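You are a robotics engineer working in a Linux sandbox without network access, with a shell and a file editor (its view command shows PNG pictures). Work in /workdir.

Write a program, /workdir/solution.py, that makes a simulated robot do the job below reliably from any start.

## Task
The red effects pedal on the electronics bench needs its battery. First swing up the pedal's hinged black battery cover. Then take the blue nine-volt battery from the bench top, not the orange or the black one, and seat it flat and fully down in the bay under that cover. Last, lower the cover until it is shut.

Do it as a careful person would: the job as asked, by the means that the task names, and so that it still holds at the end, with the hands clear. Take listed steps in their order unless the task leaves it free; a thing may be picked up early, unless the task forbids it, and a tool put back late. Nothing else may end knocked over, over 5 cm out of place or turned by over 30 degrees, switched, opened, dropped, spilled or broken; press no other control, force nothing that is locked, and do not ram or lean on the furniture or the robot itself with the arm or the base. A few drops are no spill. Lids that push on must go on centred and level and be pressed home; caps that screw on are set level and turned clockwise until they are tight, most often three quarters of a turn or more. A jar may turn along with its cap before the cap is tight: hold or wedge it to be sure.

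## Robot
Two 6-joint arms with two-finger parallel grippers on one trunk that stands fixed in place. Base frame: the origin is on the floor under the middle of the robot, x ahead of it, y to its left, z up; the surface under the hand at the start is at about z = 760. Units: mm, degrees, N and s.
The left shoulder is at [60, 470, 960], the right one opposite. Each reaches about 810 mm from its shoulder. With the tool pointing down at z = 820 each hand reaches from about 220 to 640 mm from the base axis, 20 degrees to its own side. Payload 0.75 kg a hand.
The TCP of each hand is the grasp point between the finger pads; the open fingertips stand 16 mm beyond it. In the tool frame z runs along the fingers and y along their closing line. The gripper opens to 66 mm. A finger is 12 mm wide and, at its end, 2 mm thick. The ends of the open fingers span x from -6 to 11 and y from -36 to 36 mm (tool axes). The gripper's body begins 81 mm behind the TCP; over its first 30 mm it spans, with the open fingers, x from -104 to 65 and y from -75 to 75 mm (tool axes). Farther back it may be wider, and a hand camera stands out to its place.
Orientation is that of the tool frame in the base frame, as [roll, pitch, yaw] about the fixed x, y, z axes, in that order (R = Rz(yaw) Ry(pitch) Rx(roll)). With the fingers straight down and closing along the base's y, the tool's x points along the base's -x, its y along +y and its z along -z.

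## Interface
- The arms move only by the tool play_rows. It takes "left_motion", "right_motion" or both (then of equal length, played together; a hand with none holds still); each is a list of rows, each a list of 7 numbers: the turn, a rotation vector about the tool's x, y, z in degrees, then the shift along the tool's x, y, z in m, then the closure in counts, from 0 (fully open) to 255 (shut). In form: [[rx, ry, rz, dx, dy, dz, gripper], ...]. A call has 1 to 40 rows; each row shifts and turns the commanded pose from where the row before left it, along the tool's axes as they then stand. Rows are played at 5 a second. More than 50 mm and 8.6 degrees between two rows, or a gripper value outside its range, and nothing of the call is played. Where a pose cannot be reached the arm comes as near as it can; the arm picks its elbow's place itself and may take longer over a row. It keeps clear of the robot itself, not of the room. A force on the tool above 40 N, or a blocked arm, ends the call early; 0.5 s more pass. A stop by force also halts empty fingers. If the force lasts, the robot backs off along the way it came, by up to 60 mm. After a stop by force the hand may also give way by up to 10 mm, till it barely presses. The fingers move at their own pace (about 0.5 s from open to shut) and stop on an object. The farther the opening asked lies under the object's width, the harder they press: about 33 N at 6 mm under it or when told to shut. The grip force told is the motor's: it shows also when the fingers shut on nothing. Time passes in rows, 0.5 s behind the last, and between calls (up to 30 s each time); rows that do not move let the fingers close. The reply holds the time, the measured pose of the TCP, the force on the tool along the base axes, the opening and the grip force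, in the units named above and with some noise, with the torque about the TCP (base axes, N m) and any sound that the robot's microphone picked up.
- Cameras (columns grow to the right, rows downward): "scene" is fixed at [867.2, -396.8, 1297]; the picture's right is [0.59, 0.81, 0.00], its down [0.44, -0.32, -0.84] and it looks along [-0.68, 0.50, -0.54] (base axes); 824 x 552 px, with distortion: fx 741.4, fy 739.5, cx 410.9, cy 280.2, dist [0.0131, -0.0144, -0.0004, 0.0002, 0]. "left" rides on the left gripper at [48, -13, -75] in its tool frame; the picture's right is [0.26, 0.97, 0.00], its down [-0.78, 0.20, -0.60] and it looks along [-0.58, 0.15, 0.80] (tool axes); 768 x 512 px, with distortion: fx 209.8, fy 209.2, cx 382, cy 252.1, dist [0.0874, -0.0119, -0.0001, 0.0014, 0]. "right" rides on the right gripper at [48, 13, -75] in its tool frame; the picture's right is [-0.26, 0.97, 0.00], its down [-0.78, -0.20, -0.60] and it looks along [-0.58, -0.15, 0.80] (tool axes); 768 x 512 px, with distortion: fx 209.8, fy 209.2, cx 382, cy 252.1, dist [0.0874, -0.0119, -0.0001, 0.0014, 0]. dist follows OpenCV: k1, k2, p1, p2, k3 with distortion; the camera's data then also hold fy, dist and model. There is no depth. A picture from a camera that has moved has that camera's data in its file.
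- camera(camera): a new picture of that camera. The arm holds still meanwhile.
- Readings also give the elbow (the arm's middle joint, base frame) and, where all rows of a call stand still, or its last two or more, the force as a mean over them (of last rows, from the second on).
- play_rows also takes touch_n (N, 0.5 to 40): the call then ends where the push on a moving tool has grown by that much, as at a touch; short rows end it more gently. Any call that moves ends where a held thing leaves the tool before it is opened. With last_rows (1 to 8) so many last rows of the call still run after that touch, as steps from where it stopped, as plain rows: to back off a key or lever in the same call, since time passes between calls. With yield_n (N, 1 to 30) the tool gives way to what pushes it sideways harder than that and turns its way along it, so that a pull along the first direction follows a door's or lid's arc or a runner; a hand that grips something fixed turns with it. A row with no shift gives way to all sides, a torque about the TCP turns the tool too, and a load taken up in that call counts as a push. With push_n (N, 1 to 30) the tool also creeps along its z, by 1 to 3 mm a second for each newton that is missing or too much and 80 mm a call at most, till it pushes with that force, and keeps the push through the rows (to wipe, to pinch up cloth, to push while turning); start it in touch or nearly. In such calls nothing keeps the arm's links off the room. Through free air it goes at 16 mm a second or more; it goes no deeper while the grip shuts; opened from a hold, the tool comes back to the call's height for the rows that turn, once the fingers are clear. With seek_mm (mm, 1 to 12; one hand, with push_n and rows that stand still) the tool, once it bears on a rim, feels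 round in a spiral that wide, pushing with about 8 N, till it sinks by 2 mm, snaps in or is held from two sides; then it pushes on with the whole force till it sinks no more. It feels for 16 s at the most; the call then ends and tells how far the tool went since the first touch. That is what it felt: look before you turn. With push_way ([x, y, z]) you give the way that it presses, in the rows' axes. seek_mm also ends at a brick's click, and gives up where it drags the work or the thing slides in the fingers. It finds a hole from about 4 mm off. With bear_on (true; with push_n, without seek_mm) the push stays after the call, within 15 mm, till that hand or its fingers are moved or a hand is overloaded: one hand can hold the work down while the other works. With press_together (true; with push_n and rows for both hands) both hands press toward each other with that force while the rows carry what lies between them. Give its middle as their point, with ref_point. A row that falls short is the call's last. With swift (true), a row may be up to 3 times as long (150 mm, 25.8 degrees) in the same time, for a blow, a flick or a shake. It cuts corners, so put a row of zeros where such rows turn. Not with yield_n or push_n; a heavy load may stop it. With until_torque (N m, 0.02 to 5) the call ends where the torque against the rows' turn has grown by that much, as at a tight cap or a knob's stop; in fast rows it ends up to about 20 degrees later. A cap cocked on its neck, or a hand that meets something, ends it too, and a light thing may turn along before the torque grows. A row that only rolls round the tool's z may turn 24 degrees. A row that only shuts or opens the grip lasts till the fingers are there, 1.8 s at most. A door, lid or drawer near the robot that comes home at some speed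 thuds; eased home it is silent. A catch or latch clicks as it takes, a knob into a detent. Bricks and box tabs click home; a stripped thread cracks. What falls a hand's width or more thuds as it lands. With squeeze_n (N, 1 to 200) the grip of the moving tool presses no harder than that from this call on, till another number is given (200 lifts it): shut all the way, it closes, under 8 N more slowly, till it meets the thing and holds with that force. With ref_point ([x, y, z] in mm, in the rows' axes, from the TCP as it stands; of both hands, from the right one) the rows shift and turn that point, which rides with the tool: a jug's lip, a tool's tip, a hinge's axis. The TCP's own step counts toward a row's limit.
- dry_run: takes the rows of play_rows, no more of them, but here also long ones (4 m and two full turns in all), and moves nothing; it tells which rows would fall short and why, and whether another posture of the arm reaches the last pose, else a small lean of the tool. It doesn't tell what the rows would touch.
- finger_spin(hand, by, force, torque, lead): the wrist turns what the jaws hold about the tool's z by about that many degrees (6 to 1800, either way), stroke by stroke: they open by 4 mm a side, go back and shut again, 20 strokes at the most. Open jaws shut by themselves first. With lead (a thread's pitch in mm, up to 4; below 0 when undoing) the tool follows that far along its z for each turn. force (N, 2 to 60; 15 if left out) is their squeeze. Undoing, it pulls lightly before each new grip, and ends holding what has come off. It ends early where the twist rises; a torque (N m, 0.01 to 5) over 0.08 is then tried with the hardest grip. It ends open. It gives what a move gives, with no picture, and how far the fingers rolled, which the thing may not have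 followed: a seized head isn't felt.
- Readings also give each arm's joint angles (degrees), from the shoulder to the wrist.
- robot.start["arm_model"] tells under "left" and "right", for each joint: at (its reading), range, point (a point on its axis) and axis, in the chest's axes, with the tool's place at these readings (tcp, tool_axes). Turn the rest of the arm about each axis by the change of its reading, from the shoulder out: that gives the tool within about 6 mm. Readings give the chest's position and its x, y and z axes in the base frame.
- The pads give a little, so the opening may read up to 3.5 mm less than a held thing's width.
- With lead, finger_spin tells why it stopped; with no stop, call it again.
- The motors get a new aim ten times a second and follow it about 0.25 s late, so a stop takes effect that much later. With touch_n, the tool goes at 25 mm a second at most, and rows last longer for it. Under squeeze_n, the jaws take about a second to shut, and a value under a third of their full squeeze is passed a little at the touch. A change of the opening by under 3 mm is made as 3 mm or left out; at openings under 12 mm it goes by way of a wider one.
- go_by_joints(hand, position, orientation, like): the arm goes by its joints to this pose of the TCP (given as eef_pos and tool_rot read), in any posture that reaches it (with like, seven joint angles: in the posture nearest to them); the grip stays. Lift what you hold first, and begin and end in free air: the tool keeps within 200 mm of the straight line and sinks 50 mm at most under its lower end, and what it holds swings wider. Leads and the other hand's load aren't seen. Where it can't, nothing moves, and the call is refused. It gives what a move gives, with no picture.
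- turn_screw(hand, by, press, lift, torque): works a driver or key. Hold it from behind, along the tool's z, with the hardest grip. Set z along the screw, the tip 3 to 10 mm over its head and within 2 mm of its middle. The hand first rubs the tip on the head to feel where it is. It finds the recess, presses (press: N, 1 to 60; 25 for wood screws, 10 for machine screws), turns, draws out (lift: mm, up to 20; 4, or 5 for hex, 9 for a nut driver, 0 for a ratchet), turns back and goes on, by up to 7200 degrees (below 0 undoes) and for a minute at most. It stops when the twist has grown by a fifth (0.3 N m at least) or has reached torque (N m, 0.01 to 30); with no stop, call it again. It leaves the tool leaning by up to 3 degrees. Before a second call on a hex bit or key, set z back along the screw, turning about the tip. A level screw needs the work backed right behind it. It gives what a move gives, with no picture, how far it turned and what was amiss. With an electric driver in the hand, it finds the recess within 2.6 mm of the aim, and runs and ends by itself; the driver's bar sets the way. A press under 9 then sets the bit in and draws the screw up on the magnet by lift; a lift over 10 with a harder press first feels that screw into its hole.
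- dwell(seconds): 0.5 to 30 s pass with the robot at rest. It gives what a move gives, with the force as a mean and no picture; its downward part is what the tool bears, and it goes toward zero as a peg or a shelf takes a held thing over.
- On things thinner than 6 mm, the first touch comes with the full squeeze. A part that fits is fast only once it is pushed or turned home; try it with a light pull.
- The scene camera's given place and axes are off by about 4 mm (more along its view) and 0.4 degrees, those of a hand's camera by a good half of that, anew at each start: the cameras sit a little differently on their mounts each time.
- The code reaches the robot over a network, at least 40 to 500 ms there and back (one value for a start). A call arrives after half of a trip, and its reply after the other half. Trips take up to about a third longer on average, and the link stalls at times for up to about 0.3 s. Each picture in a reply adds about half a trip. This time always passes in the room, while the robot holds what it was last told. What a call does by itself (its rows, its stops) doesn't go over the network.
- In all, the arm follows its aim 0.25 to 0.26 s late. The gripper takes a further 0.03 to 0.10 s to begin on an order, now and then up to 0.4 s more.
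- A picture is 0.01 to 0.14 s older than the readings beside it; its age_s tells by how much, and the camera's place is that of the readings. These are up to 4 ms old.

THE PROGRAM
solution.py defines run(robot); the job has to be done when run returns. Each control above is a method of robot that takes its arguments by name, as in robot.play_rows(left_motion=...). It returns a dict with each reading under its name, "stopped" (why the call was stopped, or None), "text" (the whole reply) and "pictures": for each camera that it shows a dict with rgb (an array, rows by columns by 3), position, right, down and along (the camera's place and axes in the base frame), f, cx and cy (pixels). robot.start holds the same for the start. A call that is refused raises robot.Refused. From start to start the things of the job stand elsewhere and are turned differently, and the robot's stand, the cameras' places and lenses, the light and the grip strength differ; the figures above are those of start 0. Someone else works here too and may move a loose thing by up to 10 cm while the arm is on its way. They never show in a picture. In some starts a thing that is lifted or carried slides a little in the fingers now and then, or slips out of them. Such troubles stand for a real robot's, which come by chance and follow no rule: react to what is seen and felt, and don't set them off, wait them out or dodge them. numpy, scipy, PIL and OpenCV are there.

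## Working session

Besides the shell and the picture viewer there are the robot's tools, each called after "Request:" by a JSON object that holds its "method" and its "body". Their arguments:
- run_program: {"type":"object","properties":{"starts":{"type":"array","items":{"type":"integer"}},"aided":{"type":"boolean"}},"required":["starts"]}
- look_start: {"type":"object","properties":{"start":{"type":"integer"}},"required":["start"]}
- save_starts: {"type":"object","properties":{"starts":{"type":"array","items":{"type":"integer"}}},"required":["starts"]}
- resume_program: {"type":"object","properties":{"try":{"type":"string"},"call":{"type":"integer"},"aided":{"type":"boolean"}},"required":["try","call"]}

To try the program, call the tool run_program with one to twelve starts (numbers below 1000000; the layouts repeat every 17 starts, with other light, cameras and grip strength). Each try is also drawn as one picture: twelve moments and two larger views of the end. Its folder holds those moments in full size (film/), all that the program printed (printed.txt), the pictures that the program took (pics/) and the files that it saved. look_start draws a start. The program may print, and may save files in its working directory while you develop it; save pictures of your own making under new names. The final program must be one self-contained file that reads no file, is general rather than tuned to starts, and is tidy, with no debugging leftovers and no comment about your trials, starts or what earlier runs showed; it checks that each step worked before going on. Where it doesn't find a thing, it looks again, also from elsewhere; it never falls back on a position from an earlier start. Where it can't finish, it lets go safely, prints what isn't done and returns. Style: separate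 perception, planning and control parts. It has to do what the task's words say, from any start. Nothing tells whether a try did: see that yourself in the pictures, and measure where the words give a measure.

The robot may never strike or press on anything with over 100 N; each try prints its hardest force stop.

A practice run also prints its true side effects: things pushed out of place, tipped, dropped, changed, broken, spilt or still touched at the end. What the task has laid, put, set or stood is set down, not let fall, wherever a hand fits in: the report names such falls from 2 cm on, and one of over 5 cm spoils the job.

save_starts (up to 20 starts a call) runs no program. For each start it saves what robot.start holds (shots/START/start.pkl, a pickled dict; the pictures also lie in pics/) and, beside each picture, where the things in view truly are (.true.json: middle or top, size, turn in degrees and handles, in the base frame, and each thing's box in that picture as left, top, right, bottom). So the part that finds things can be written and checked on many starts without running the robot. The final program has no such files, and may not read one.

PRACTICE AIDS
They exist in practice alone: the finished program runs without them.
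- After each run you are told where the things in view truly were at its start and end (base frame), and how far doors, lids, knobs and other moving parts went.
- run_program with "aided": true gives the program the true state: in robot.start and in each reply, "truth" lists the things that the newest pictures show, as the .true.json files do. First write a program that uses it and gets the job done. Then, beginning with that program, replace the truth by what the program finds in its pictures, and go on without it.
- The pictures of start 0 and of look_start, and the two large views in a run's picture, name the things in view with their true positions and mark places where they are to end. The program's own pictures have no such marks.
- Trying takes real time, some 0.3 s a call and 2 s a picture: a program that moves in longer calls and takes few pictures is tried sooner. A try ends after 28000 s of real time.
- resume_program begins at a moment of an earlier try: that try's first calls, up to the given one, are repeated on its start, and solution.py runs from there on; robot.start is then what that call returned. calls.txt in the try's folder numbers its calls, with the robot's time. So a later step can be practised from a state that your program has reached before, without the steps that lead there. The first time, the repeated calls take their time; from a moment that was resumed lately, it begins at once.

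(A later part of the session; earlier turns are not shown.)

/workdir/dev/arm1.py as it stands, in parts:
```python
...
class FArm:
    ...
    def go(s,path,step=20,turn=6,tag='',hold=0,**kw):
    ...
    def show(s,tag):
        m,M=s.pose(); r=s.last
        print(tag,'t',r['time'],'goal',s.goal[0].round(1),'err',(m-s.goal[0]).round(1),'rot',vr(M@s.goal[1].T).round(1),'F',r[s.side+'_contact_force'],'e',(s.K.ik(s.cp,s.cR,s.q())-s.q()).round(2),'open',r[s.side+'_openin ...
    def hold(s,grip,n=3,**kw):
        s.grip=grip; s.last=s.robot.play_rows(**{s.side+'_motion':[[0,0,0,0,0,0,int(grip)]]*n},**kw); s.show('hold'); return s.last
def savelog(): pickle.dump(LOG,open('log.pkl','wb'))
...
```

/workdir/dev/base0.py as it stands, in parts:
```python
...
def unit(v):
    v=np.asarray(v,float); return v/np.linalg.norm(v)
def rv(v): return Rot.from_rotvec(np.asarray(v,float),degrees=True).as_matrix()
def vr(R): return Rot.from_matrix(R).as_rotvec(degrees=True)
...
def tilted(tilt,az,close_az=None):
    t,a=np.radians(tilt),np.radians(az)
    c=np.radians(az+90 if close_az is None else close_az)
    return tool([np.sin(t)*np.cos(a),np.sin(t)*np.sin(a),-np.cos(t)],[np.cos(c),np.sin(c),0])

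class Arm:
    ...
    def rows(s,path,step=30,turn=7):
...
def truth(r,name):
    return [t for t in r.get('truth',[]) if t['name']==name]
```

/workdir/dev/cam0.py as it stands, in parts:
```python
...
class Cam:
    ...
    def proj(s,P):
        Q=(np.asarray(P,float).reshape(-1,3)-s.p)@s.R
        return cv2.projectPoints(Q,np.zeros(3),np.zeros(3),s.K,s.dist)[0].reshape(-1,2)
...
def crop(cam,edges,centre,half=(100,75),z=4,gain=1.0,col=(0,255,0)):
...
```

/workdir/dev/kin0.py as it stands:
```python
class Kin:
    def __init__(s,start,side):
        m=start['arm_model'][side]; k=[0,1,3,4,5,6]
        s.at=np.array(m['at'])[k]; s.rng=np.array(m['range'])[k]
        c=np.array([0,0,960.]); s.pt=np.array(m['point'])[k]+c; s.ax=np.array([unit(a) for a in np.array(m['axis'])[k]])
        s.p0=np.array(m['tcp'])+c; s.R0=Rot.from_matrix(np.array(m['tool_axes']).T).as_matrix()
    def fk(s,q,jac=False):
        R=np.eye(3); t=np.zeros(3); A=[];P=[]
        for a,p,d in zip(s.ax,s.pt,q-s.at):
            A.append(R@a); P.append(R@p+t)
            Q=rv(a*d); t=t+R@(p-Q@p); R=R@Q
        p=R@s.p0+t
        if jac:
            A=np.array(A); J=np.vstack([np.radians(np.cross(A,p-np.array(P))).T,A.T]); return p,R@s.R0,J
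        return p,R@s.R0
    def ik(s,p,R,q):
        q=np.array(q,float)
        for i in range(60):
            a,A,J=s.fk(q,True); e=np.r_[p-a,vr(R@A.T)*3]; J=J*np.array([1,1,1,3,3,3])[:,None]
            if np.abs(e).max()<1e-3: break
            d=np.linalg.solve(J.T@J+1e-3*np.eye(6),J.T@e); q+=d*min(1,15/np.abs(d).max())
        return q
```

Request:
{"method": "run_program", "body": {"starts": [10]}}

```text
start 10: the program ran to its end; ended at 21 s after 17 calls; force stops 0; side effects: none; picture: runs/004_start10/film.png
truly, at the start (base frame, mm): overdrive battery cover middle [521.0, -50.0, 802.0], turned to -0.0 degrees (shut 0.0, open 100.0); nine-volt battery middle [419.0, 75.0, 768.0], turned 129.0 degrees; overdrive battery bay top [527.0, -50.0, 778.0], turned -90.0 degrees; battery tester load button middle [514.0, 160.0, 792.0], slid to -0.0 (shut 0.0, open 3.0); battery tester middle [550.0, 160.0, 779.0], turned -90.0 degrees; second red patch lead plug middle [510.0, 293.0, 766.0], turned -179.0 degrees; nine-volt battery middle [585.0, 60.0, 768.0], turned -82.0 degrees; second blue patch lead plug middle [580.0, 283.0, 766.0], turned -179.0 degrees; pick punch lever middle [555.0, -320.0, 903.0], turned to -0.0 degrees (shut 0.0, open 50.0); overdrive footswitch middle [584.0, -50.0, 810.0], slid to -0.0 (shut 0.0, open 3.0); overdrive drive knob middle [616.0, -28.0, 813.0], turned to 67.5 degrees (shut 0.0, open 270.0); celluloid strip middle [570.0, -185.0, 762.0], turned -84.0 degrees; overdrive pedal middle [570.0, -50.0, 782.0], turned -90.0 degrees; celluloid strip middle [570.0, -185.0, 761.0], turned -90.0 degrees; overdrive level knob middle [616.0, -72.0, 813.0], turned to 135.0 degrees (shut 0.0, open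 270.0); vacuum tube middle [706.0, 140.0, 821.0], turned -90.0 degrees
truly, at the end (base frame, mm): overdrive battery cover middle [521.0, -50.0, 802.0], turned to -0.0 degrees (shut 0.0, open 100.0); nine-volt battery middle [419.0, 75.0, 768.0], turned 129.0 degrees; overdrive battery bay top [527.0, -50.0, 778.0], turned -90.0 degrees; battery tester load button middle [514.0, 160.0, 792.0], slid to -0.0 (shut 0.0, open 3.0); battery tester middle [550.0, 160.0, 779.0], turned -90.0 degrees; vacuum tube middle [706.0, 140.0, 821.0], turned -90.0 degrees; vacuum tube middle [706.0, 90.0, 821.0], turned -90.0 degrees; nine-volt battery middle [585.0, 60.0, 768.0], turned -82.0 degrees; vacuum tube middle [706.0, 40.0, 821.0], turned -90.0 degrees; overdrive drive knob middle [616.0, -28.0, 813.0], turned to 67.5 degrees (shut 0.0, open 270.0); pick punch lever middle [555.0, -320.0, 903.0], turned to -0.0 degrees (shut 0.0, open 50.0); overdrive footswitch middle [584.0, -50.0, 810.0], slid to -0.0 (shut 0.0, open 3.0); vacuum tube middle [754.0, 140.0, 821.0], turned -90.0 degrees; second blue patch lead plug middle [580.0, 283.0, 766.0], turned -179.0 degrees; second red patch lead plug middle [510.0, 293.0, 766.0], turned -179.0 degrees; overdrive level knob middle [616.0, -72.0, 813.0], turned to 135.0 degrees (shut 0.0, open 270.0)
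truly, parts that move: overdrive battery cover turns from 0 (shut) to 100 (open) degrees: -0 at the start, -0 to -0 on the way, -0 at the end; battery tester load button slides from 0 (shut) to 3 (open) mm: -0 at the start, -0 to -0 on the way, -0 at the end; pick punch lever turns from 0 (shut) to 50 (open) degrees: -0 at the start, -0 to -0 on the way, -0 at the end; overdrive footswitch slides from 0 (shut) to 3 (open) mm: -0 at the start, -0 to -0 on the way, -0 at the end; overdrive drive knob turns from 0 (shut) to 270 (open) degrees: 67.5 at the start, 67.5 to 67.5 on the way, 67.5 at the end; overdrive level knob turns from 0 (shut) to 270 (open) degrees: 135 at the start, 135 to 135 on the way, 135 at the end
y t 3.6 goal [ 587.6  144.1 1088.4] err [-56.5   8.5 -30.9] rot [ 3.3 26.5 16.2] F [-2.1, -2.2, 2.0] e [  -9.82   11.93   -7.42 -147.94   29.99  127.91] open 66.1  
x t 9.1 goal [ 587.6  144.1 1088.4] err [-53.   11.6 -29.8] rot [ 2.3 26.7 17.3] F [-0.7, -0.7, 1.4] e [  -9.63   11.8    -7.23 -139.56   29.42  119.62] open 66.1  
x t 13.2 goal [ 587.6  144.1 1088.4] err [-55.5   8.2 -30.5] rot [ 4.2 25.5 15.9] F [-1.6, 0.0, 1.4] e [  -9.74   11.8    -7.28 -145.58   30.29  125.69] open 0.0  
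hold t 15.3 goal [ 587.6  144.1 1088.4] err [-55.6   8.4 -31.2] rot [ 4.3 25.6 15.9] F [-1.6, -0.1, 2.7] e [  -9.74   11.79   -7.34 -145.78   30.25  125.89] open 14.0  
hold t 17.1 goal [ 587.6  144.1 1088.4] err [-55.6   8.4 -31.7] rot [ 4.2 25.7 16. ] F [-1.6, 0.2, 1.7] e [  -9.77   11.75   -7.39 -144.08   30.19  124.05] open 26.9  
hold t 19.0 goal [ 587.6  144.1 1088.4] err [-55.8   8.3 -32.4] rot [ 4.1 25.8 15.9] F [-0.8, -1.1, 1.9] e [  -9.76   11.72   -7.47 -142.65   30.3   122.43] open 39.9  
hold t 20.8 goal [ 587.6  144.1 1088.4] err [-55.8   8.3 -32.8] rot [ 4.2 25.7 16. ] F [-2.2, 0.0, 1.7] e [  -9.8    11.69   -7.53 -139.92   30.21  119.87] open 52.8
```

```bash
cd /workdir/dev; python3 -c "
import pickle
L=pickle.load(open('../runs/004_start10/log.pkl','rb'))
print(L[0]['r']['text'][:900]); print([l['r']['left_joint angles'] for l in L])
"; cat > an3.py <<'EOF'
for f in ('base0','kin0','cam0'): exec(open(f+'.py').read())
L=pickle.load(open('../runs/004_start10/log.pkl','rb'))
o=[]
for l in L:
    c=Cam(l['pic']); p=np.array(l['r']['left_eef_pos']); R=Rot.from_euler('xyz',l['r']['left_tool_rot'],degrees=True).as_matrix()
    print(R.T@unit(p-c.p))
    k=0 if l['tag']=='y' else 1
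    E=[]
    e=np.eye(3)
    for a in range(-100,101,20): E.append((p+R@(a*e[k]+[0,0,-184]),p+R@(a*e[k]+[0,0,16])))
    for z in range(-184,17,20): E.append((p+R@(-100*e[k]+[0,0,z]),p+R@(100*e[k]+[0,0,z])))
    o.append(crop(c,E,c.proj(p-R[:,2]*70)[0],half=(200,200),z=1.5,gain=2))
cv2.imwrite('../m1.png',np.hstack(o))
EOF
python3 an3.py
```

```text
time: 3.6
left_eef_pos: [531.1, 152.6, 1057.5]
left_tool_rot: [143.4, 61.2, 107.8]
left_contact_force: [-2.1, -2.2, 2.0]
left_wrist_torque: [0.13, 0.05, 0.37]
left_opening: 66.1
left_grasp_force: 0.1
left_joint angles: [35.0, 9.0, 0.0, 102.9, -72.7, 3.0, 55.7]
left_elbow: [146.9, 409.0, 1246.9]
left hand out of reach, approached as far as the arm can: row 15 (row 15: the arm can't take that pose from this posture; short by 19.0 mm and 6.0 degrees)
right_eef_pos: [330.9, -125.6, 1013.6]
right_tool_rot: [-179.4, -0.4, 180.0]
right_contact_force: [-6.4, -6.9, -4.7]
right_wrist_torque: [0.35, -0.16, 0.05]
right_opening: 66.1
right_grasp_force: 0.0
right_joint angles: [51.8, 16.3, 0.0, 77.1, 0.0, 87.3, 51.8]
right_elbow: [146.9, -358.9, 1230.8]
left joints allow a turn about the tool's z of: [260.0, -130.0]
chest position: [-0.0, 0.1, 960.1]
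chest axes: [[1.0, 0.0, 0.0], [0.0, 1.0, 0.0], [0.0
[[35.0, 9.0, 0.0, 102.9, -72.7, 3.0, 55.7], [34.7, 9.2, 0.0, 102.7, -80.9, 3.5, 154.9], [34.9, 9.1, 0.0, 102.8, -74.1, 2.8, 145.7]]
[ 0.29502872 -0.95473189  0.03801416]
[0.94797531 0.31747012 0.02356982]
[0.96147505 0.27214306 0.03877986]
```

View /workdir/m1.png

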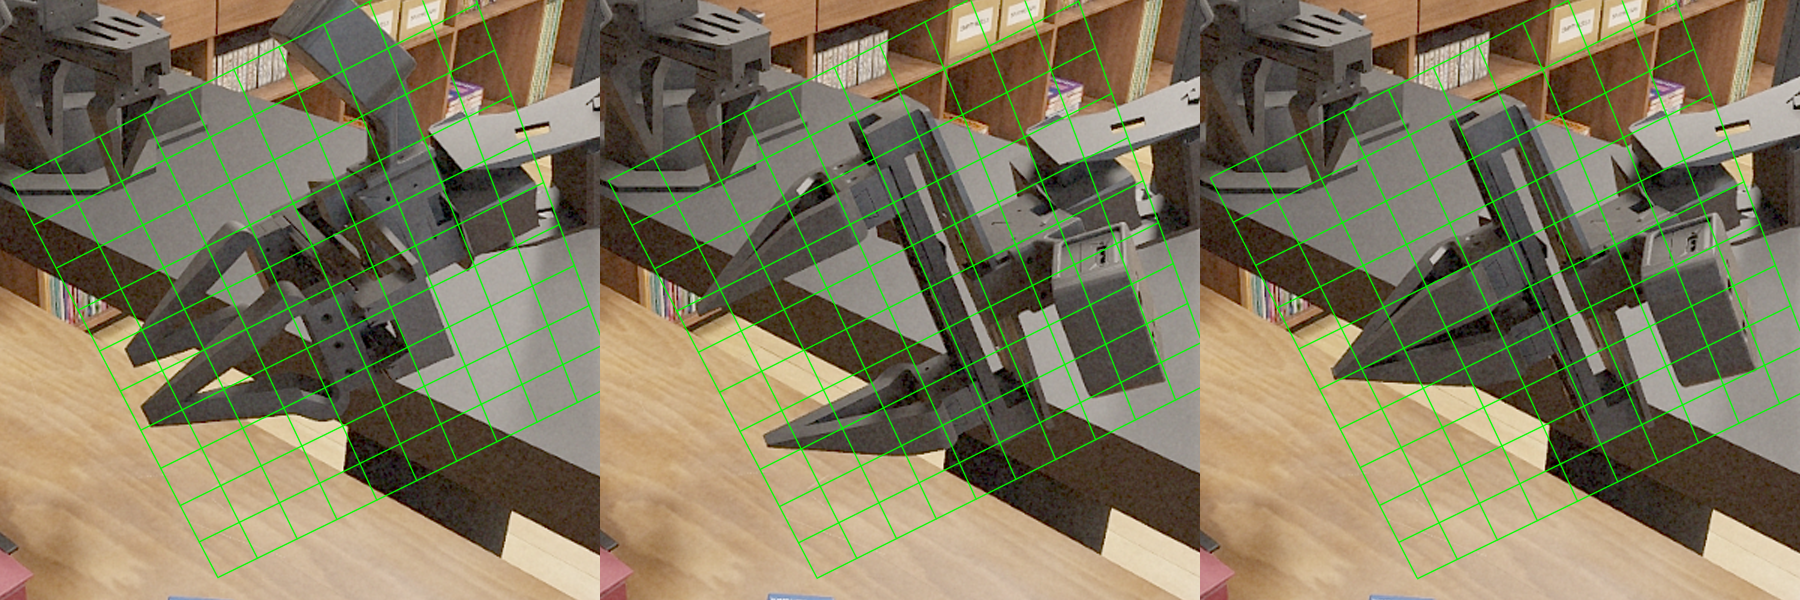

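```bash
cd /workdir/dev; ls ../runs/004_start10/pics | grep png | tr '\n' ' '; cat > an4.py <<'EOF'
for f in ('base0','kin0','cam0'): exec(open(f+'.py').read())
import glob
F=sorted(glob.glob('../runs/004_start10/pics/*_left.png'))
o=[]
for f in (F[2],F[5]):
    im=cv2.imread(f); im=(255*np.clip(im/110,0,1)**.7).astype(np.uint8)[160:512]
    im=cv2.resize(im,None,fx=2,fy=2,interpolation=cv2.INTER_CUBIC); o.append(im)
cv2.imwrite('../m1.png',np.vstack(o))
EOF
python3 an4.py
```

```text
000_left.png 000_right.png 000_scene.png 002_scene.png 003_left.png 006_scene.png 007_left.png 009_scene.png 010_left.png 012_left.png 014_left.png 017_left.png 019_left.png 
```

View /workdir/m1.png

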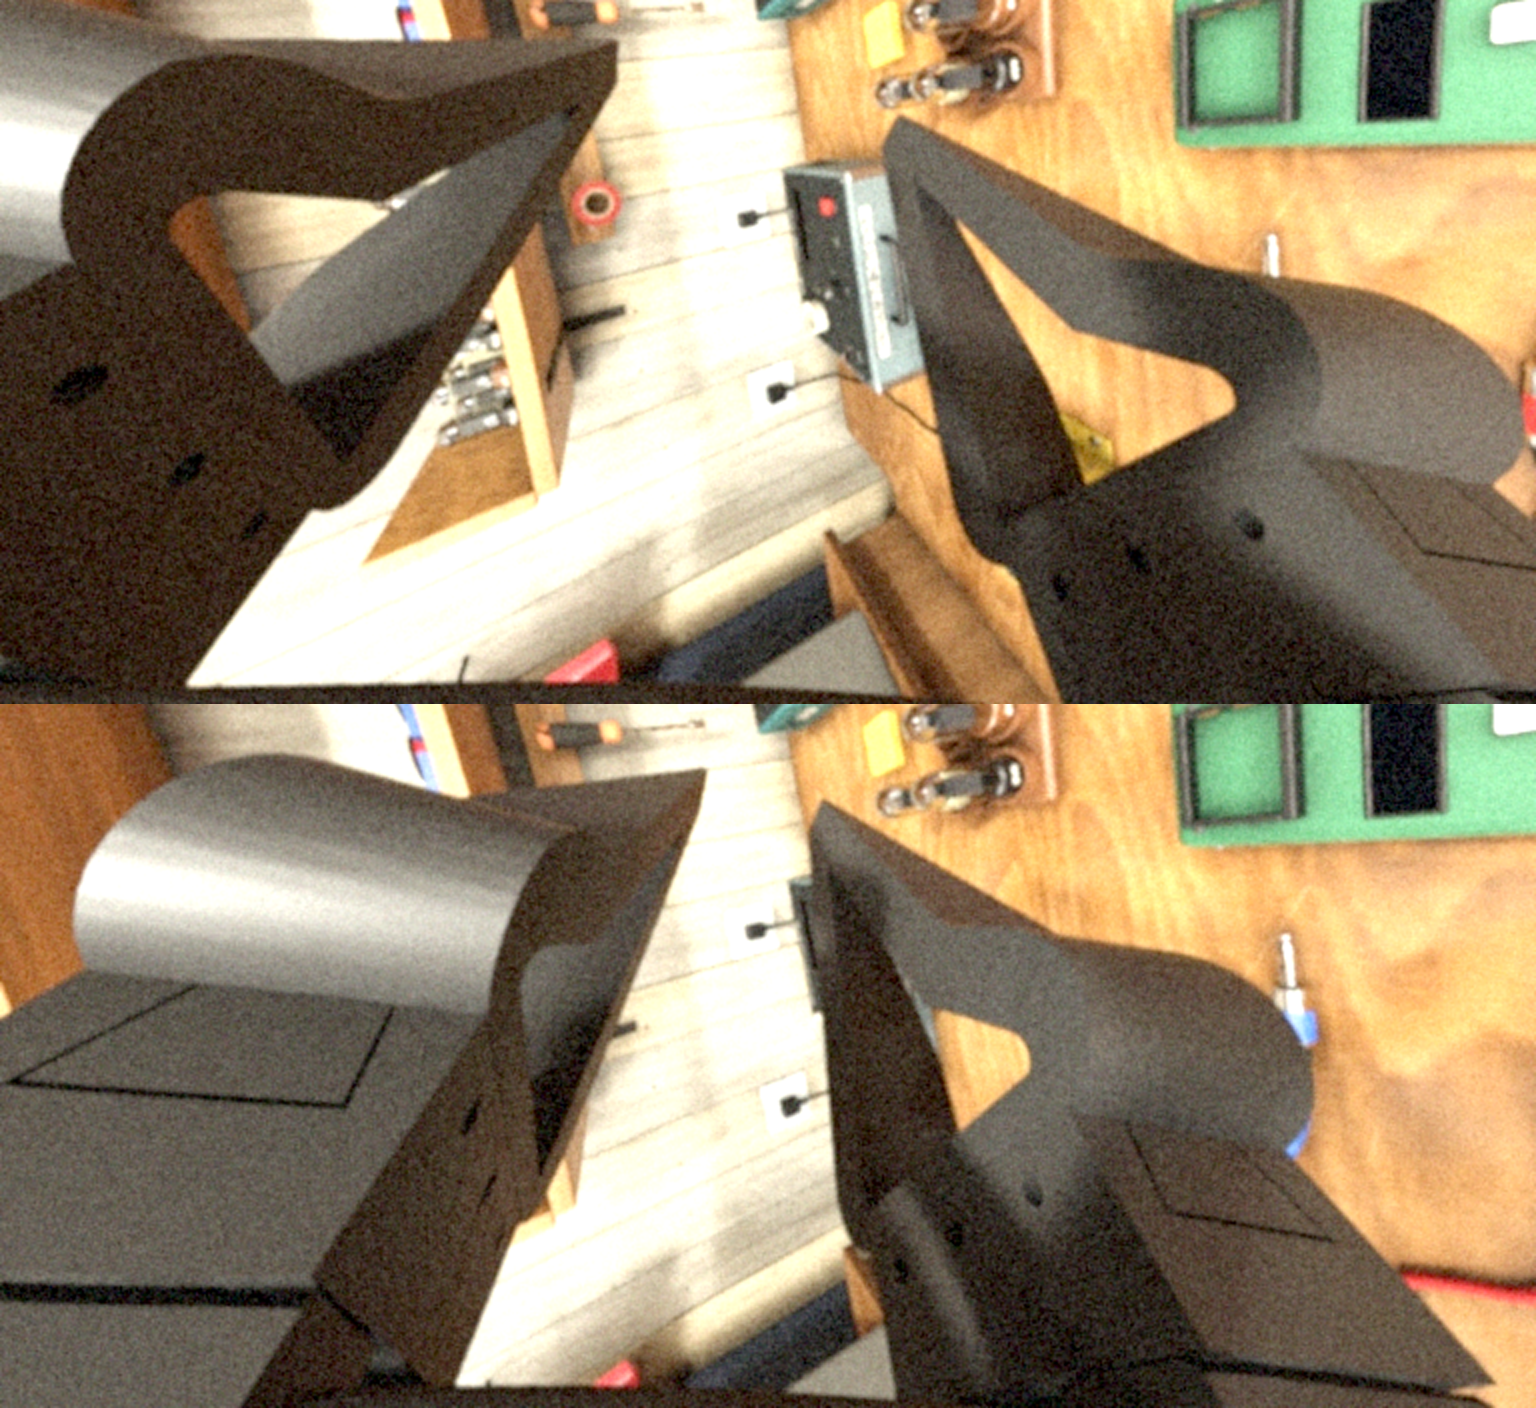

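```bash
cd /workdir/dev; cat > an5.py <<'EOF'
for f in ('base0','kin0','cam0'): exec(open(f+'.py').read())
def toolcam(st,side):
    c=Cam(st['pictures'][side]); p=np.array(st[side+'_eef_pos']); R=Rot.from_euler('xyz',st[side+'_tool_rot'],degrees=True).as_matrix()
    c.p=R.T@(c.p-p); c.R=R.T@c.R; return c
o=[]
for s in (10,3,5):
  row=[]
  st=pickle.load(open(f'../shots/{s}/start.pkl','rb'))
  for side in ('left','right'):
    c=toolcam(st,side); print(s,side,c.p.round(1),c.R.T.round(3).tolist(),c.K[0,0],c.K[:2,2],c.dist)
    for y in (-33,33):
        X,Z=np.meshgrid(np.arange(-40,40,.2),np.arange(-70,25,.2))
        uv=c.proj(np.c_[X.ravel(),np.full(X.size,y),Z.ravel()]).reshape(*X.shape,2).astype(np.float32)
        im=cv2.remap(c.rgb[:,:,::-1],uv[...,0],uv[...,1],cv2.INTER_LINEAR); im=(255*np.clip(im/130,0,1)**.6).astype(np.uint8)
        im[::50,::2]=(0,160,0); im[::2,::50]=(0,160,0); im[350,:]=(0,0,255); im[:,200]=(0,0,255)
        row.append(im)
  o.append(np.hstack(row))
cv2.imwrite('../m1.png',np.vstack(o[:2]))
EOF
python3 an5.py
```

```text
10 left [ 47.3 -12.8 -74.7] [[0.255, 0.967, 0.0], [-0.777, 0.205, -0.595], [-0.575, 0.152, 0.804]] 209.8 [382.  252.1] [ 0.0874 -0.0119 -0.0001  0.0014  0.    ]
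10 right [ 47.9  13.3 -76.6] [[-0.257, 0.966, 0.001], [-0.777, -0.206, -0.595], [-0.575, -0.154, 0.803]] 209.8 [382.  252.1] [ 0.0874 -0.0119 -0.0001  0.0014  0.    ]
3 left [ 47.9 -12.6 -74.8] [[0.255, 0.967, -0.0], [-0.776, 0.204, -0.597], [-0.577, 0.152, 0.803]] 209.8 [382.  252.1] [ 0.0874 -0.0119 -0.0001  0.0014  0.    ]
3 right [ 47.8  11.8 -76.2] [[-0.256, 0.967, -0.0], [-0.776, -0.205, -0.596], [-0.577, -0.152, 0.803]] 209.8 [382.  252.1] [ 0.0874 -0.0119 -0.0001  0.0014  0.    ]
5 left [ 47.7 -12.9 -74.5] [[0.257, 0.967, -0.001], [-0.776, 0.205, -0.597], [-0.577, 0.154, 0.802]] 209.8 [382.  252.1] [ 0.0874 -0.0119 -0.0001  0.0014  0.    ]
5 right [ 46.7  12.3 -76.6] [[-0.257, 0.966, -0.001], [-0.776, -0.207, -0.596], [-0.576, -0.152, 0.803]] 209.8 [382.  252.1] [ 0.0874 -0.0119 -0.0001  0.0014  0.    ]
```

View /workdir/m1.png

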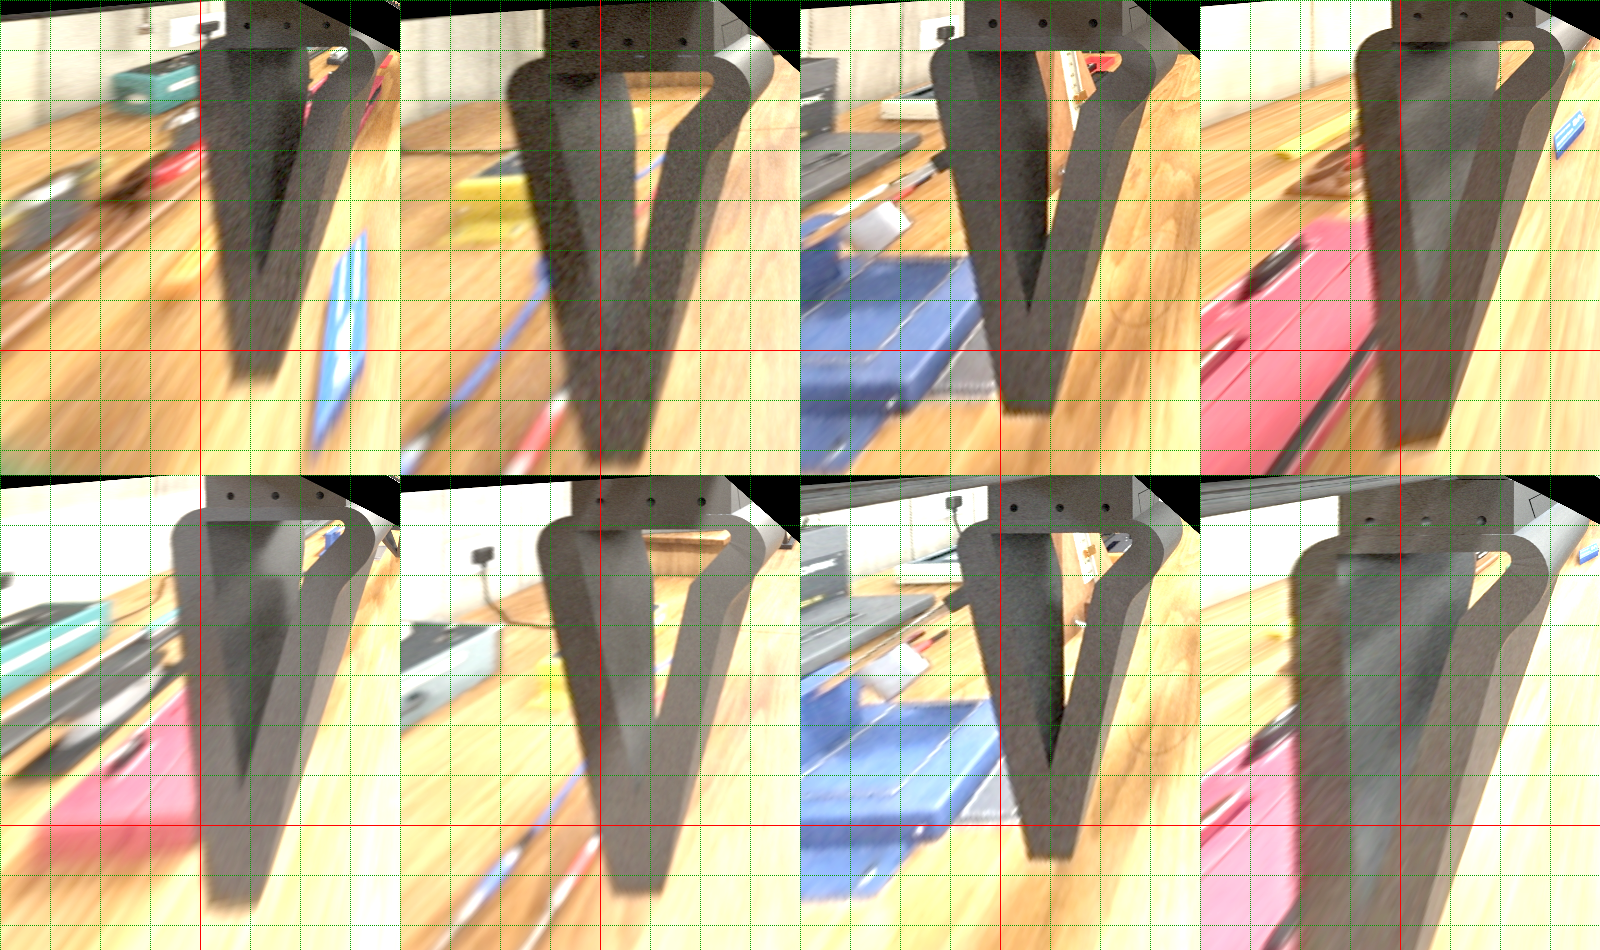

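```bash
cd /workdir/dev; cat > geo0.py <<'EOF'
def boxpts(lo,hi,s=12):
    g=[np.linspace(a,b,max(2,int(np.ceil((b-a)/s))+1)) for a,b in zip(lo,hi)]
    P=np.stack(np.meshgrid(*g,indexing='ij'),-1).reshape(-1,3)
    return P[((P==lo)|(P==hi)).any(1)]
def handpts(w,side):
    P=[]
    for z in np.linspace(16,-56,13):
        f=(16-z)/72
        for x in np.linspace(-1-13*f,10+20*f,4):
            for y in (0,2+21*f):
                P+=[[x,w/2+y,z],[x,-w/2-y,z]]
    cy=-13 if side=='left' else 13
    return np.vstack([P,boxpts([-10,-w/2-24,-81],[24,w/2+24,-60]),boxpts([-22,-75,-115],[28,75,-81]),boxpts([-104,-24,-140],[-22,24,-85]),
        boxpts([31,cy-15,-95],[65,cy+15,-70]),boxpts([-30,-35,-220],[30,35,-115],20)])
EOF
cat > an6.py <<'EOF'
for f in ('base0','kin0','geo0'): exec(open(f+'.py').read())
from scipy.spatial import cKDTree
np.set_printoptions(suppress=True,linewidth=200,precision=0)
st=pickle.load(open('../shots/10/start.pkl','rb')); KL=Kin(st,'left'); KR=Kin(st,'right')
piv=np.array([558,-50,803.])
for az,tl in ((-60,50),(-75,50),(-75,58),(-90,60)):
    R=tilted(tl,az); p=np.array([582,-27,804])-R@[10,0,16]
    q=KL.ik(p,R,KL.at); HL=p+handpts(0,'left')@R.T; T=cKDTree(HL); out=[]
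    for ang in (0,30,60,80,100):
        t=np.radians(ang); u=np.array([-np.cos(t),0,np.sin(t)])
        Q=tilted(25+ang*.3,0); c=piv+74*u-Q@[5,0,11]; qr=KR.ik(c,Q,KR.at)
        cov=piv+np.array([r*u+[0,y,0] for r in range(0,72,6) for y in range(-42,43,6)])
        out.append((ang,T.query(c+handpts(30,'right')@Q.T)[0].min().round(),T.query(cov)[0].min().round(),qr[2].round()))
    print(az,tl,q,HL[:,2].min(),np.array(out).tolist())
EOF
python3 an6.py
```

```text
-60 50 [ 39.  60.  51.  38.  26. -49.] 804.0 [[0.0, 3.0, 13.0, 65.0], [30.0, 8.0, 12.0, 69.0], [60.0, 3.0, 7.0, 68.0], [80.0, 4.0, 3.0, 66.0], [100.0, 3.0, 3.0, 64.0]]
-75 50 [ 36.  67.  37.  45.  43. -64.] 804.0 [[0.0, 16.0, 15.0, 65.0], [30.0, 28.0, 15.0, 69.0], [60.0, 26.0, 14.0, 68.0], [80.0, 22.0, 10.0, 66.0], [100.0, 8.0, 2.0, 64.0]]
-75 58 [ 34.  65.  46.  64.  38. -83.] 802.9304114354522 [[0.0, 21.0, 12.0, 65.0], [30.0, 37.0, 12.0, 69.0], [60.0, 38.0, 12.0, 68.0], [80.0, 35.0, 10.0, 66.0], [100.0, 19.0, 2.0, 64.0]]
-90 60 [ 31.  84.   8.  57.  62. -75.] 799.3686027918559 [[0.0, 37.0, 17.0, 65.0], [30.0, 49.0, 17.0, 69.0], [60.0, 58.0, 17.0, 68.0], [80.0, 48.0, 17.0, 66.0], [100.0, 40.0, 6.0, 64.0]]
```

```bash
cd /workdir/dev; cat > an7.py <<'EOF'
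for f in ('base0','kin0','geo0'): exec(open(f+'.py').read())
import sys
np.set_printoptions(suppress=True,linewidth=200,precision=2)
run,s,side=sys.argv[1],sys.argv[2],sys.argv[3]
st=pickle.load(open(f'../shots/{s}/start.pkl','rb')); K=Kin(st,side)
E=[];T=[]
for l in pickle.load(open(f'../runs/{run}/log.pkl','rb')):
    if l['side']!=side: continue
    r=l['r']; p=np.array(r[side+'_eef_pos']); R=Rot.from_euler('xyz',r[side+'_tool_rot'],degrees=True).as_matrix()
    q=K.ik(p,R,np.array(r[side+'_joint angles'])[[0,1,3,4,5,6]]); e=K.ik(l['cp'],l['cR'],q)-q
    J=K.fk(q,True)[2]; tau=-(np.degrees(J[:3]).T@np.array(r[side+'_contact_force'])/1000+J[3:].T@np.array(r[side+'_wrist_torque']))
    print(l['tag'].ljust(8),e,tau,l['dlast']); E.append(e);T.append(tau)
E=np.array(E);T=np.array(T)
for j in range(6):
    c=np.polyfit(E[:,j],T[:,j],1); print(j,c,np.std(np.polyval(c,E[:,j])-T[:,j]).round(2))
EOF
python3 an7.py 003_start10 10 right
```

```text
pre      [ 0.21  0.73  0.46 -0.47  0.36  0.31] [-0.23  2.33  1.84  0.54  0.35 -0.04] [ 0.64  3.38  0.3  -7.57  1.16  8.14]
settle   [ 0.21  0.57 -0.46  0.69  0.32 -0.48] [ 2.06  0.65 -3.2  -0.85 -2.    0.04] [ 0.04  0.03 -0.19  0.13  0.01 -0.29]
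settle   [ 0.19 -1.85 -0.13 -0.18 -0.06  0.5 ] [ 0.92 -4.72 -2.72 -0.81  0.6   0.06] [ 0.01 -0.15 -0.01  0.09 -0.04  0.12]
in       [-0.51  0.73 -0.68  0.52 -0.05 -0.73] [ 0.85  2.13 -2.43 -0.72 -2.6  -0.03] [-0.54  0.4  -0.82  0.04 -0.32 -0.78]
settle   [-0.38  0.7  -0.37  0.1   0.38  0.07] [ 0.46  1.16 -2.85 -0.75 -1.63  0.08] [-0.34  0.03 -0.23  0.53  0.3  -0.13]
settle   [-0.21  0.01  0.71 -0.87 -0.03  0.47] [-0.77  1.88  1.74  0.39  0.73 -0.06] [-0.21 -0.02  0.08 -0.5   0.03  0.67]
settle   [-0.14 -1.96  0.39 -0.36 -0.48  0.15] [-1.93 -3.95  1.37  0.17  2.4  -0.06] [-0.04 -0.25  0.24 -0.27 -0.4  -0.13]
lift0    [ 0.02 -2.28 -0.03 -0.04 -0.08 -0.09] [-2.21 -5.05 -0.03 -0.15  2.34  0.05] [ 0.02 -0.38 -0.02  0.34  0.02 -0.12]
lift10   [-0.04 -2.5   0.13 -0.31  0.06 -0.15] [-1.5  -6.12 -1.12 -0.52  2.61  0.05] [-0.   -0.37  0.01  0.11  0.07 -0.25]
lift25   [-0.15 -1.89 -0.19 -0.17 -0.03  0.15] [-0.48 -4.94 -2.58 -0.86  0.94  0.03] [-0.06 -0.29 -0.13  0.14 -0.   -0.35]
lift45   [-0.19 -1.8  -0.33 -0.09 -0.28 -0.12] [-1.08 -4.16 -1.39 -0.7   0.74 -0.11] [-0.29 -0.   -0.52  0.29 -0.06 -0.71]
lift60   [-0.21 -0.48 -0.31  0.29 -0.13 -0.51] [ 0.78 -1.13 -2.88 -0.74 -1.36  0.02] [-0.22  0.02 -0.46  0.24 -0.   -0.61]
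lift75   [-0.19  0.57 -0.35 -0.06 -0.17 -0.12] [ 2.4   0.47 -3.48 -0.65 -2.98  0.05] [-0.33  0.23 -0.73  0.38 -0.   -0.86]
lift90   [-0.22  0.57 -0.3  -0.15 -0.55 -0.09] [ 1.4   0.61 -3.27 -0.64 -3.02  0.04] [-0.27  0.27 -0.7   0.21 -0.05 -0.57]
lift100  [-0.14  0.6  -0.3  -0.3  -0.62  0.08] [ 1.67  0.5  -3.35 -0.59 -3.13  0.07] [-0.31  0.39 -0.79  0.1  -0.15 -0.51]
back     [ 0.19 -1.85  0.42 -0.18  0.27  0.28] [-2.06 -2.46  2.84  0.51  3.4  -0.04] [ 1.61 -1.84  2.97 -0.82  0.83  2.26]
v1       [-0.22  0.64 -0.58  0.42  0.44 -0.05] [ 0.46 -2.97 -6.4  -0.23 -5.04  0.03] [-1.58  4.02 -8.32  5.63  7.28 -4.6 ]
v2       [ 0.21  0.62  0.57 -0.75 -0.68  0.38] [ 0.41  3.15  2.45  0.42  0.67 -0.04] [ 0.25  0.33  2.5  -5.17 -5.56  3.64]
v3       [ 0.24 -1.82  0.59 -0.98 -0.57  0.82] [-2.3  -1.41  3.84  0.33  3.11 -0.06] [  2.59  -1.63   6.51 -10.42  -3.02  11.54]
v4       [-0.16  1.07 -1.07  0.27  0.68 -0.11] [ 0.35 -2.43 -6.02 -0.15 -4.17  0.01] [-1.15  1.51 -4.8   5.75  6.44 -4.05]
v5       [-0.12 -1.71  0.02 -0.03 -0.05 -0.24] [ 0.15 -0.27  5.12  0.1   3.63  0.05] [-1.53 -0.75  1.11  2.29 -1.93 -8.35]
v6       [ 0.21 -1.32 -0.01 -0.05  0.55  0.28] [0.49 0.39 4.94 0.28 3.95 0.04] [ 0.12 -1.39  0.45  0.91  3.3   4.84]
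0 [-1.46 -0.1 ] 1.32
1 [ 1.6  -0.28] 1.82
2 [ 5.8  -0.32] 1.98
3 [-0.72 -0.34] 0.4
4 [-0.81 -0.05] 2.65
5 [-0.04  0.01] 0.05
```

```bash
cd /workdir/dev; cat > an7.py <<'EOF'
for f in ('base0','kin0','geo0'): exec(open(f+'.py').read())
import sys
np.set_printoptions(suppress=True,linewidth=200,precision=2)
run,s,side=sys.argv[1],sys.argv[2],sys.argv[3]
st=pickle.load(open(f'../shots/{s}/start.pkl','rb')); K=Kin(st,side)
A=[];B=[];C=[];D=[]
for l in pickle.load(open(f'../runs/{run}/log.pkl','rb')):
    if l['side']!=side: continue
    r=l['r']; p=np.array(r[side+'_eef_pos']); R=Rot.from_euler('xyz',r[side+'_tool_rot'],degrees=True).as_matrix()
    q=K.ik(p,R,np.array(r[side+'_joint angles'])[[0,1,3,4,5,6]]); e=K.ik(l['cp'],l['cR'],q)-q
    J=K.fk(q,True)[2]; J[:3]=np.degrees(J[:3])/1000
    M=-np.linalg.inv(J.T)
    A.append(np.c_[(M*e)[:3],M[:3,1:3]]); B.append(r[side+'_contact_force']);C.append((M*e)[3:]);D.append(r[side+'_wrist_torque'])
A=np.vstack(A);B=np.hstack(B); k=np.linalg.lstsq(A,B,rcond=None)[0]; print(k,np.std(A@k-B)); print(np.c_[(A@k).reshape(-1,3),B.reshape(-1,3),(np.vstack(C)@k[:6]).reshape(-1,3),D][:12])
EOF
python3 an7.py 003_start10 10 right
```

```text
[ 2.39  2.34  2.73 -0.71 -1.47  0.34  0.48 -0.13] 3.2857226433923494
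[[  0.86   0.04   4.47   1.7    1.8    3.4   -0.43   0.16  -0.44   0.23   0.27   0.25]
 [ -5.35  -9.49   5.56  -6.7  -13.5    5.4    0.65   0.4    0.65   0.18   0.12   0.33]
 [  4.45   5.59  -8.55   1.2   -1.8   -8.4   -0.93  -0.94  -1.01   0.12   0.07   0.28]
 [-11.03 -12.9    6.03 -10.5  -11.9    8.2    1.44  -0.07   1.62  -0.21  -0.17  -0.36]
 [ -8.12  -8.24   5.82  -9.9  -12.2    6.2    0.41  -0.19   0.62   0.21   0.16   0.43]
 [  3.76   6.78  -0.46   1.5    2.7    2.3   -0.91  -0.32  -1.02   0.27   0.33   0.27]
 [  8.2   12.33 -10.46   7.9   13.5  -11.1   -1.22  -0.8   -1.65  -0.2   -0.1   -0.39]
 [  6.07   9.47 -11.08   5.2   10.8  -12.    -1.22  -1.16  -1.73  -0.14  -0.11  -0.1 ]
 [  7.44  12.66 -12.44   5.2    7.8  -13.4   -1.66  -1.55  -2.33   0.25   0.19   0.43]
 [  3.22   6.31  -8.21   0.2    0.6   -8.9   -0.93  -1.09  -1.22   0.18   0.04   0.31]
 [  2.12   3.65  -7.87   1.4    4.8   -7.7   -0.35  -1.07  -0.56  -0.18  -0.06  -0.44]
 [ -3.23  -3.06  -1.64  -6.7   -8.2   -0.3    0.37  -0.48   0.22   0.04  -0.06   0.09]]
```

```bash
cd /workdir/dev && python3 - <<'EOF'
s=open('arm1.py').read()
s+='''
def push(s,F,n=4):
    q=s.q(); J=s.K.fk(q,True)[2]; tau=np.degrees(J[:3]).T@np.array(F)/1000
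    lead=tau/np.array([2.4,2.4,2.4,1,1,1])+(s.up+s.dn)/2
    p,R=s.K.fk(q+lead); dp=(p-s.cp)/n; dw=vr(s.cR.T@R)/n; rows=[]; cR=s.cR
    for k in range(n):
        rows.append([*map(float,dw),*map(float,cR.T@dp/1000),int(s.grip)]); cR=cR@rv(dw)
    s.last=s.robot.play_rows(**{s.side+'_motion':rows}); s.cp,s.cR=p,R; s.show('push')
FArm.push=push
'''
s=s.replace("r['stopped'] or '',","r['stopped'] or '',[l for l in r['text'].split('\\n') if not l.startswith(('time','left_','right_','chest','left joints','right joints'))] or '',")
open('arm1.py','w').write(s)
EOF
cat > e4.py <<'EOF'
def run(robot):
    a=FArm(robot,'right'); b=FArm(robot,'left')
    def shot(*cams):
        for c in cams:
            r=robot.camera(camera=c)
        t=truth(r,'overdrive battery cover'); print('   cover',t and t[0]['now'],[(x['centre'],x['yaw'],x['tilt']) for x in truth(r,'overdrive pedal')])
        return r
    piv=np.array(truth(robot.start,'overdrive battery cover')[0]['pivot'])
    R=tilted(58,-75); P=piv+[26,25,1]-R@[10,0,16]
    b.grip=255
    b.go([(P+[-30,60,120],tilted(40,-50)),(P+[0,0,25],R)],tag='L pre'); shot('left','scene')
    b.go([(P+[0,0,-4],R)],step=5,tag='L down'); b.push([0,0,-14]); shot('left','scene')
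    a.last=b.last
    def at(ang,r=74,n=0):
        t=np.radians(ang); u=np.array([-np.cos(t),0,np.sin(t)]); Q=tilted(25+ang*.3,0)
        return piv+r*u-Q@[5,0,9-n],Q
    a.grip=70
    p,Q=at(0)
    a.go([(p+[-40,-30,80],Q),(p+[-10,0,25],Q)],tag='R pre'); shot('right')
    a.go([(p,Q)],step=5,tag='R at'); shot('right','scene')
    a.hold(255,5); shot('right')
    for ang in (2,4,7,10,15,20,30,45,60,75,90,97):
        a.go([at(ang)],step=3,tag=f'lift{ang}'); shot('right')
    shot('scene')
    a.hold(70,4); shot('right')
    p,Q=at(97)
    a.go([(p-40*Q[:,2],Q)],tag='back'); shot('right','scene')
    b.last=a.last; b.go([(P+[0,20,40],R),(P+[-150,200,180],tilted(20,-45))],tag='L up'); a.last=b.last; a.grip=0
    a.go([(piv+[-60,0,60],tilted(15,0))],tag='v1'); shot('right')
    a.go([(piv+[-35,0,30],tilted(25,0))],tag='v2'); shot('right')
    a.go([(piv+[-80,0,25],tilted(40,0))],tag='v3'); shot('right')
    a.go([(piv+[-110,0,50],tilted(10,0))],tag='v4'); shot('right')
    a.go([(piv+[-60,-40,70],tilted(20,40))],tag='v5'); shot('right')
    a.go([(piv+[-160,-90,140],tilted(0,0))],tag='v6'); shot('right','scene')
    savelog()
EOF
cat base0.py kin0.py arm1.py e4.py > ../solution.py
```

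```text
(no output)
```

Request:
{"method": "run_program", "body": {"starts": [10], "aided": true}}

```text
start 10: the program ran to its end; ended at 58 s after 58 calls; force stops 0; side effects: none; picture: runs/005_start10/film.png
truly, at the start (base frame, mm): overdrive battery cover middle [521.0, -50.0, 802.0], turned to -0.0 degrees (shut 0.0, open 100.0); nine-volt battery middle [419.0, 75.0, 768.0], turned 129.0 degrees; overdrive battery bay top [527.0, -50.0, 778.0], turned -90.0 degrees; battery tester load button middle [514.0, 160.0, 792.0], slid to -0.0 (shut 0.0, open 3.0); battery tester middle [550.0, 160.0, 779.0], turned -90.0 degrees; second red patch lead plug middle [510.0, 293.0, 766.0], turned -179.0 degrees; nine-volt battery middle [585.0, 60.0, 768.0], turned -82.0 degrees; second blue patch lead plug middle [580.0, 283.0, 766.0], turned -179.0 degrees; pick punch lever middle [555.0, -320.0, 903.0], turned to -0.0 degrees (shut 0.0, open 50.0); overdrive footswitch middle [584.0, -50.0, 810.0], slid to -0.0 (shut 0.0, open 3.0); overdrive drive knob middle [616.0, -28.0, 813.0], turned to 67.5 degrees (shut 0.0, open 270.0); celluloid strip middle [570.0, -185.0, 762.0], turned -84.0 degrees; overdrive pedal middle [570.0, -50.0, 782.0], turned -90.0 degrees; celluloid strip middle [570.0, -185.0, 761.0], turned -90.0 degrees; overdrive level knob middle [616.0, -72.0, 813.0], turned to 135.0 degrees (shut 0.0, open 270.0); vacuum tube middle [706.0, 140.0, 821.0], turned -90.0 degrees
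truly, at the end (base frame, mm): overdrive battery cover middle [522.0, -52.0, 802.0], turned to -0.0 degrees (shut 0.0, open 100.0); nine-volt battery middle [419.0, 75.0, 768.0], turned 129.0 degrees; overdrive battery bay top [528.0, -52.0, 778.0], turned -89.0 degrees; pick punch lever middle [555.0, -320.0, 903.0], turned to -0.0 degrees (shut 0.0, open 50.0); overdrive footswitch middle [585.0, -51.0, 810.0], slid to -0.0 (shut 0.0, open 3.0); celluloid strip middle [570.0, -185.0, 762.0], turned -84.0 degrees; celluloid strip middle [570.0, -185.0, 761.0], turned -90.0 degrees; overdrive pedal middle [571.0, -52.0, 782.0], turned -89.0 degrees; overdrive level knob middle [617.0, -73.0, 813.0], turned to 135.0 degrees (shut 0.0, open 270.0); battery tester load button middle [514.0, 160.0, 792.0], slid to -0.0 (shut 0.0, open 3.0); overdrive drive knob middle [617.0, -29.0, 813.0], turned to 67.5 degrees (shut 0.0, open 270.0); battery tester middle [550.0, 160.0, 779.0], turned -90.0 degrees; nine-volt battery middle [585.0, 60.0, 768.0], turned -82.0 degrees; wired jack plug middle [710.0, -194.0, 796.0], turned -90.0 degrees; plug soldering jig middle [710.0, -200.0, 780.0], turned -90.0 degrees; vacuum tube middle [706.0, 140.0, 821.0], turned -90.0 degrees
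truly, parts that move: overdrive battery cover turns from 0 (shut) to 100 (open) degrees: -0 at the start, -0 to 0.1 on the way, -0 at the end; battery tester load button slides from 0 (shut) to 3 (open) mm: -0 at the start, -0 to -0 on the way, -0 at the end; pick punch lever turns from 0 (shut) to 50 (open) degrees: -0 at the start, -0 to -0 on the way, -0 at the end; overdrive footswitch slides from 0 (shut) to 3 (open) mm: -0 at the start, -0 to -0 on the way, -0 at the end; overdrive drive knob turns from 0 (shut) to 270 (open) degrees: 67.5 at the start, 67.5 to 67.5 on the way, 67.5 at the end; overdrive level knob turns from 0 (shut) to 270 (open) degrees: 135 at the start, 135 to 135 on the way, 135 at the end
 e [-0.16  0.9  -0.5  -0.31 -0.37 -0.02] open 0.0   
   cover -0.0 [([571.0, -52.0, 782.0], -89.0, 0)]
lift75 t 33.7 goal [535.6 -50.  884.2] err [1.1 0.4 3.7] rot [ 0.5 -0.5 -0.4] F [-7.8, -7.6, 3.8] e [-0.19  0.87 -0.3  -0.17 -0.43 -0.18] open 0.0   
   cover -0.0 [([571.0, -52.0, 782.0], -89.0, 0)]
lift90 t 35.8 goal [554.  -50.  886.5] err [0.6 0.4 3.2] rot [ 0.2 -0.3 -0.3] F [-12.7, -15.1, 3.0] e [-0.22  0.8  -0.15 -0.49 -0.65  0.38] open 0.0   
   cover -0.0 [([571.0, -52.0, 782.0], -89.0, 0)]
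lift97 t 37.2 goal [562.7 -50.  885.8] err [0.8 1.1 4. ] rot [ 0.7 -0.5 -0.2] F [-6.8, -7.4, 4.0] e [-0.21  0.9  -0.3  -0.2  -0.3  -0.18] open 0.0   
   cover -0.0 [([571.0, -52.0, 782.0], -89.0, 0)]
   cover -0.0 [([571.0, -52.0, 782.0], -89.0, 0)]
hold t 39.9 goal [562.7 -50.  885.8] err [1.  0.9 3.7] rot [ 0.8 -0.3 -0.1] F [-3.5, -4.9, -1.7] e [-0.12  0.93 -0.32 -0.51 -0.15  0.1 ] open 47.9   
   cover -0.0 [([571.0, -52.0, 782.0], -89.0, 0)]
back t 41.1 goal [530.3 -50.  909.2] err [-1.  -1.4  1.2] rot [ 0.1 -0.5 -0.1] F [13.4, 16.0, -4.6] e [ 0.08 -1.44 -0.17  0.4   0.42 -0.57] open 47.9   
   cover -0.0 [([571.0, -52.0, 782.0], -89.0, 0)]
L up t 45.8 goal [ 431.9  183.  1001. ] err [-4.4  6.8 43.1] rot [-5.3 -4.2  1.3] F [14.2, -7.5, 1.6] e [ 1.18  4.5  -1.12 -2.46  2.28  0.7 ] open 0.0   
v1 t 47.9 goal [498. -50. 863.] err [-1.4  0.6  2.6] rot [ 0.3 -0.1  0.5] F [-19.3, -18.8, -1.0] e [-0.24  1.39 -1.28  0.43  0.85 -0.26] open 66.1   
   cover -0.0 [([571.0, -52.0, 782.0], -89.0, 0)]
v2 t 49.3 goal [523. -50. 833.] err [-0.9 -1.5  0.9] rot [-0.3  0.2 -0.3] F [1.8, 2.6, 5.5] e [ 0.16  0.87  0.55 -0.56 -0.85  0.41] open 66.1   
   cover -0.0 [([571.0, -52.0, 782.0], -89.0, 0)]
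v3 t 50.7 goal [478. -50. 828.] err [-0.5 -0.8  1.5] rot [ 0.2 -0.3 -0.3] F [11.3, 16.7, -6.0] e [ 0.09 -1.55  0.23 -0.08 -0.37 -0.19] open 66.1   
   cover -0.0 [([571.0, -52.0, 782.0], -89.0, 0)]
v4 t 52.8 goal [448. -50. 853.] err [-1.   0.7  2.8] rot [ 0.2 -0.1  0.4] F [-14.2, -17.1, 0.2] e [-0.26  1.13 -0.73  0.51  0.46 -0.24] open 66.1   
   cover -0.0 [([571.0, -52.0, 782.0], -89.0, 0)]
v5 t 55.0 goal [498. -90. 873.] err [-1.8 -0.5  0.9] rot [0.4 0.2 0.1] F [17.3, 14.7, -3.5] e [-0.1  -1.39 -0.03  0.05 -0.02 -0.19] open 66.1   
   cover -0.0 [([571.0, -52.0, 782.0], -89.0, 0)]
v6 t 57.5 goal [ 398. -140.  943.] err [-2.3 -0.8  3.4] rot [ 0.3  0.2 -0.4] F [12.8, 11.5, -2.3] e [ 0.19 -1.21  0.29  0.24  0.14  0.3 ] open 66.1   
   cover -0.0 [([571.0, -52.0, 782.0], -89.0, 0)]
```

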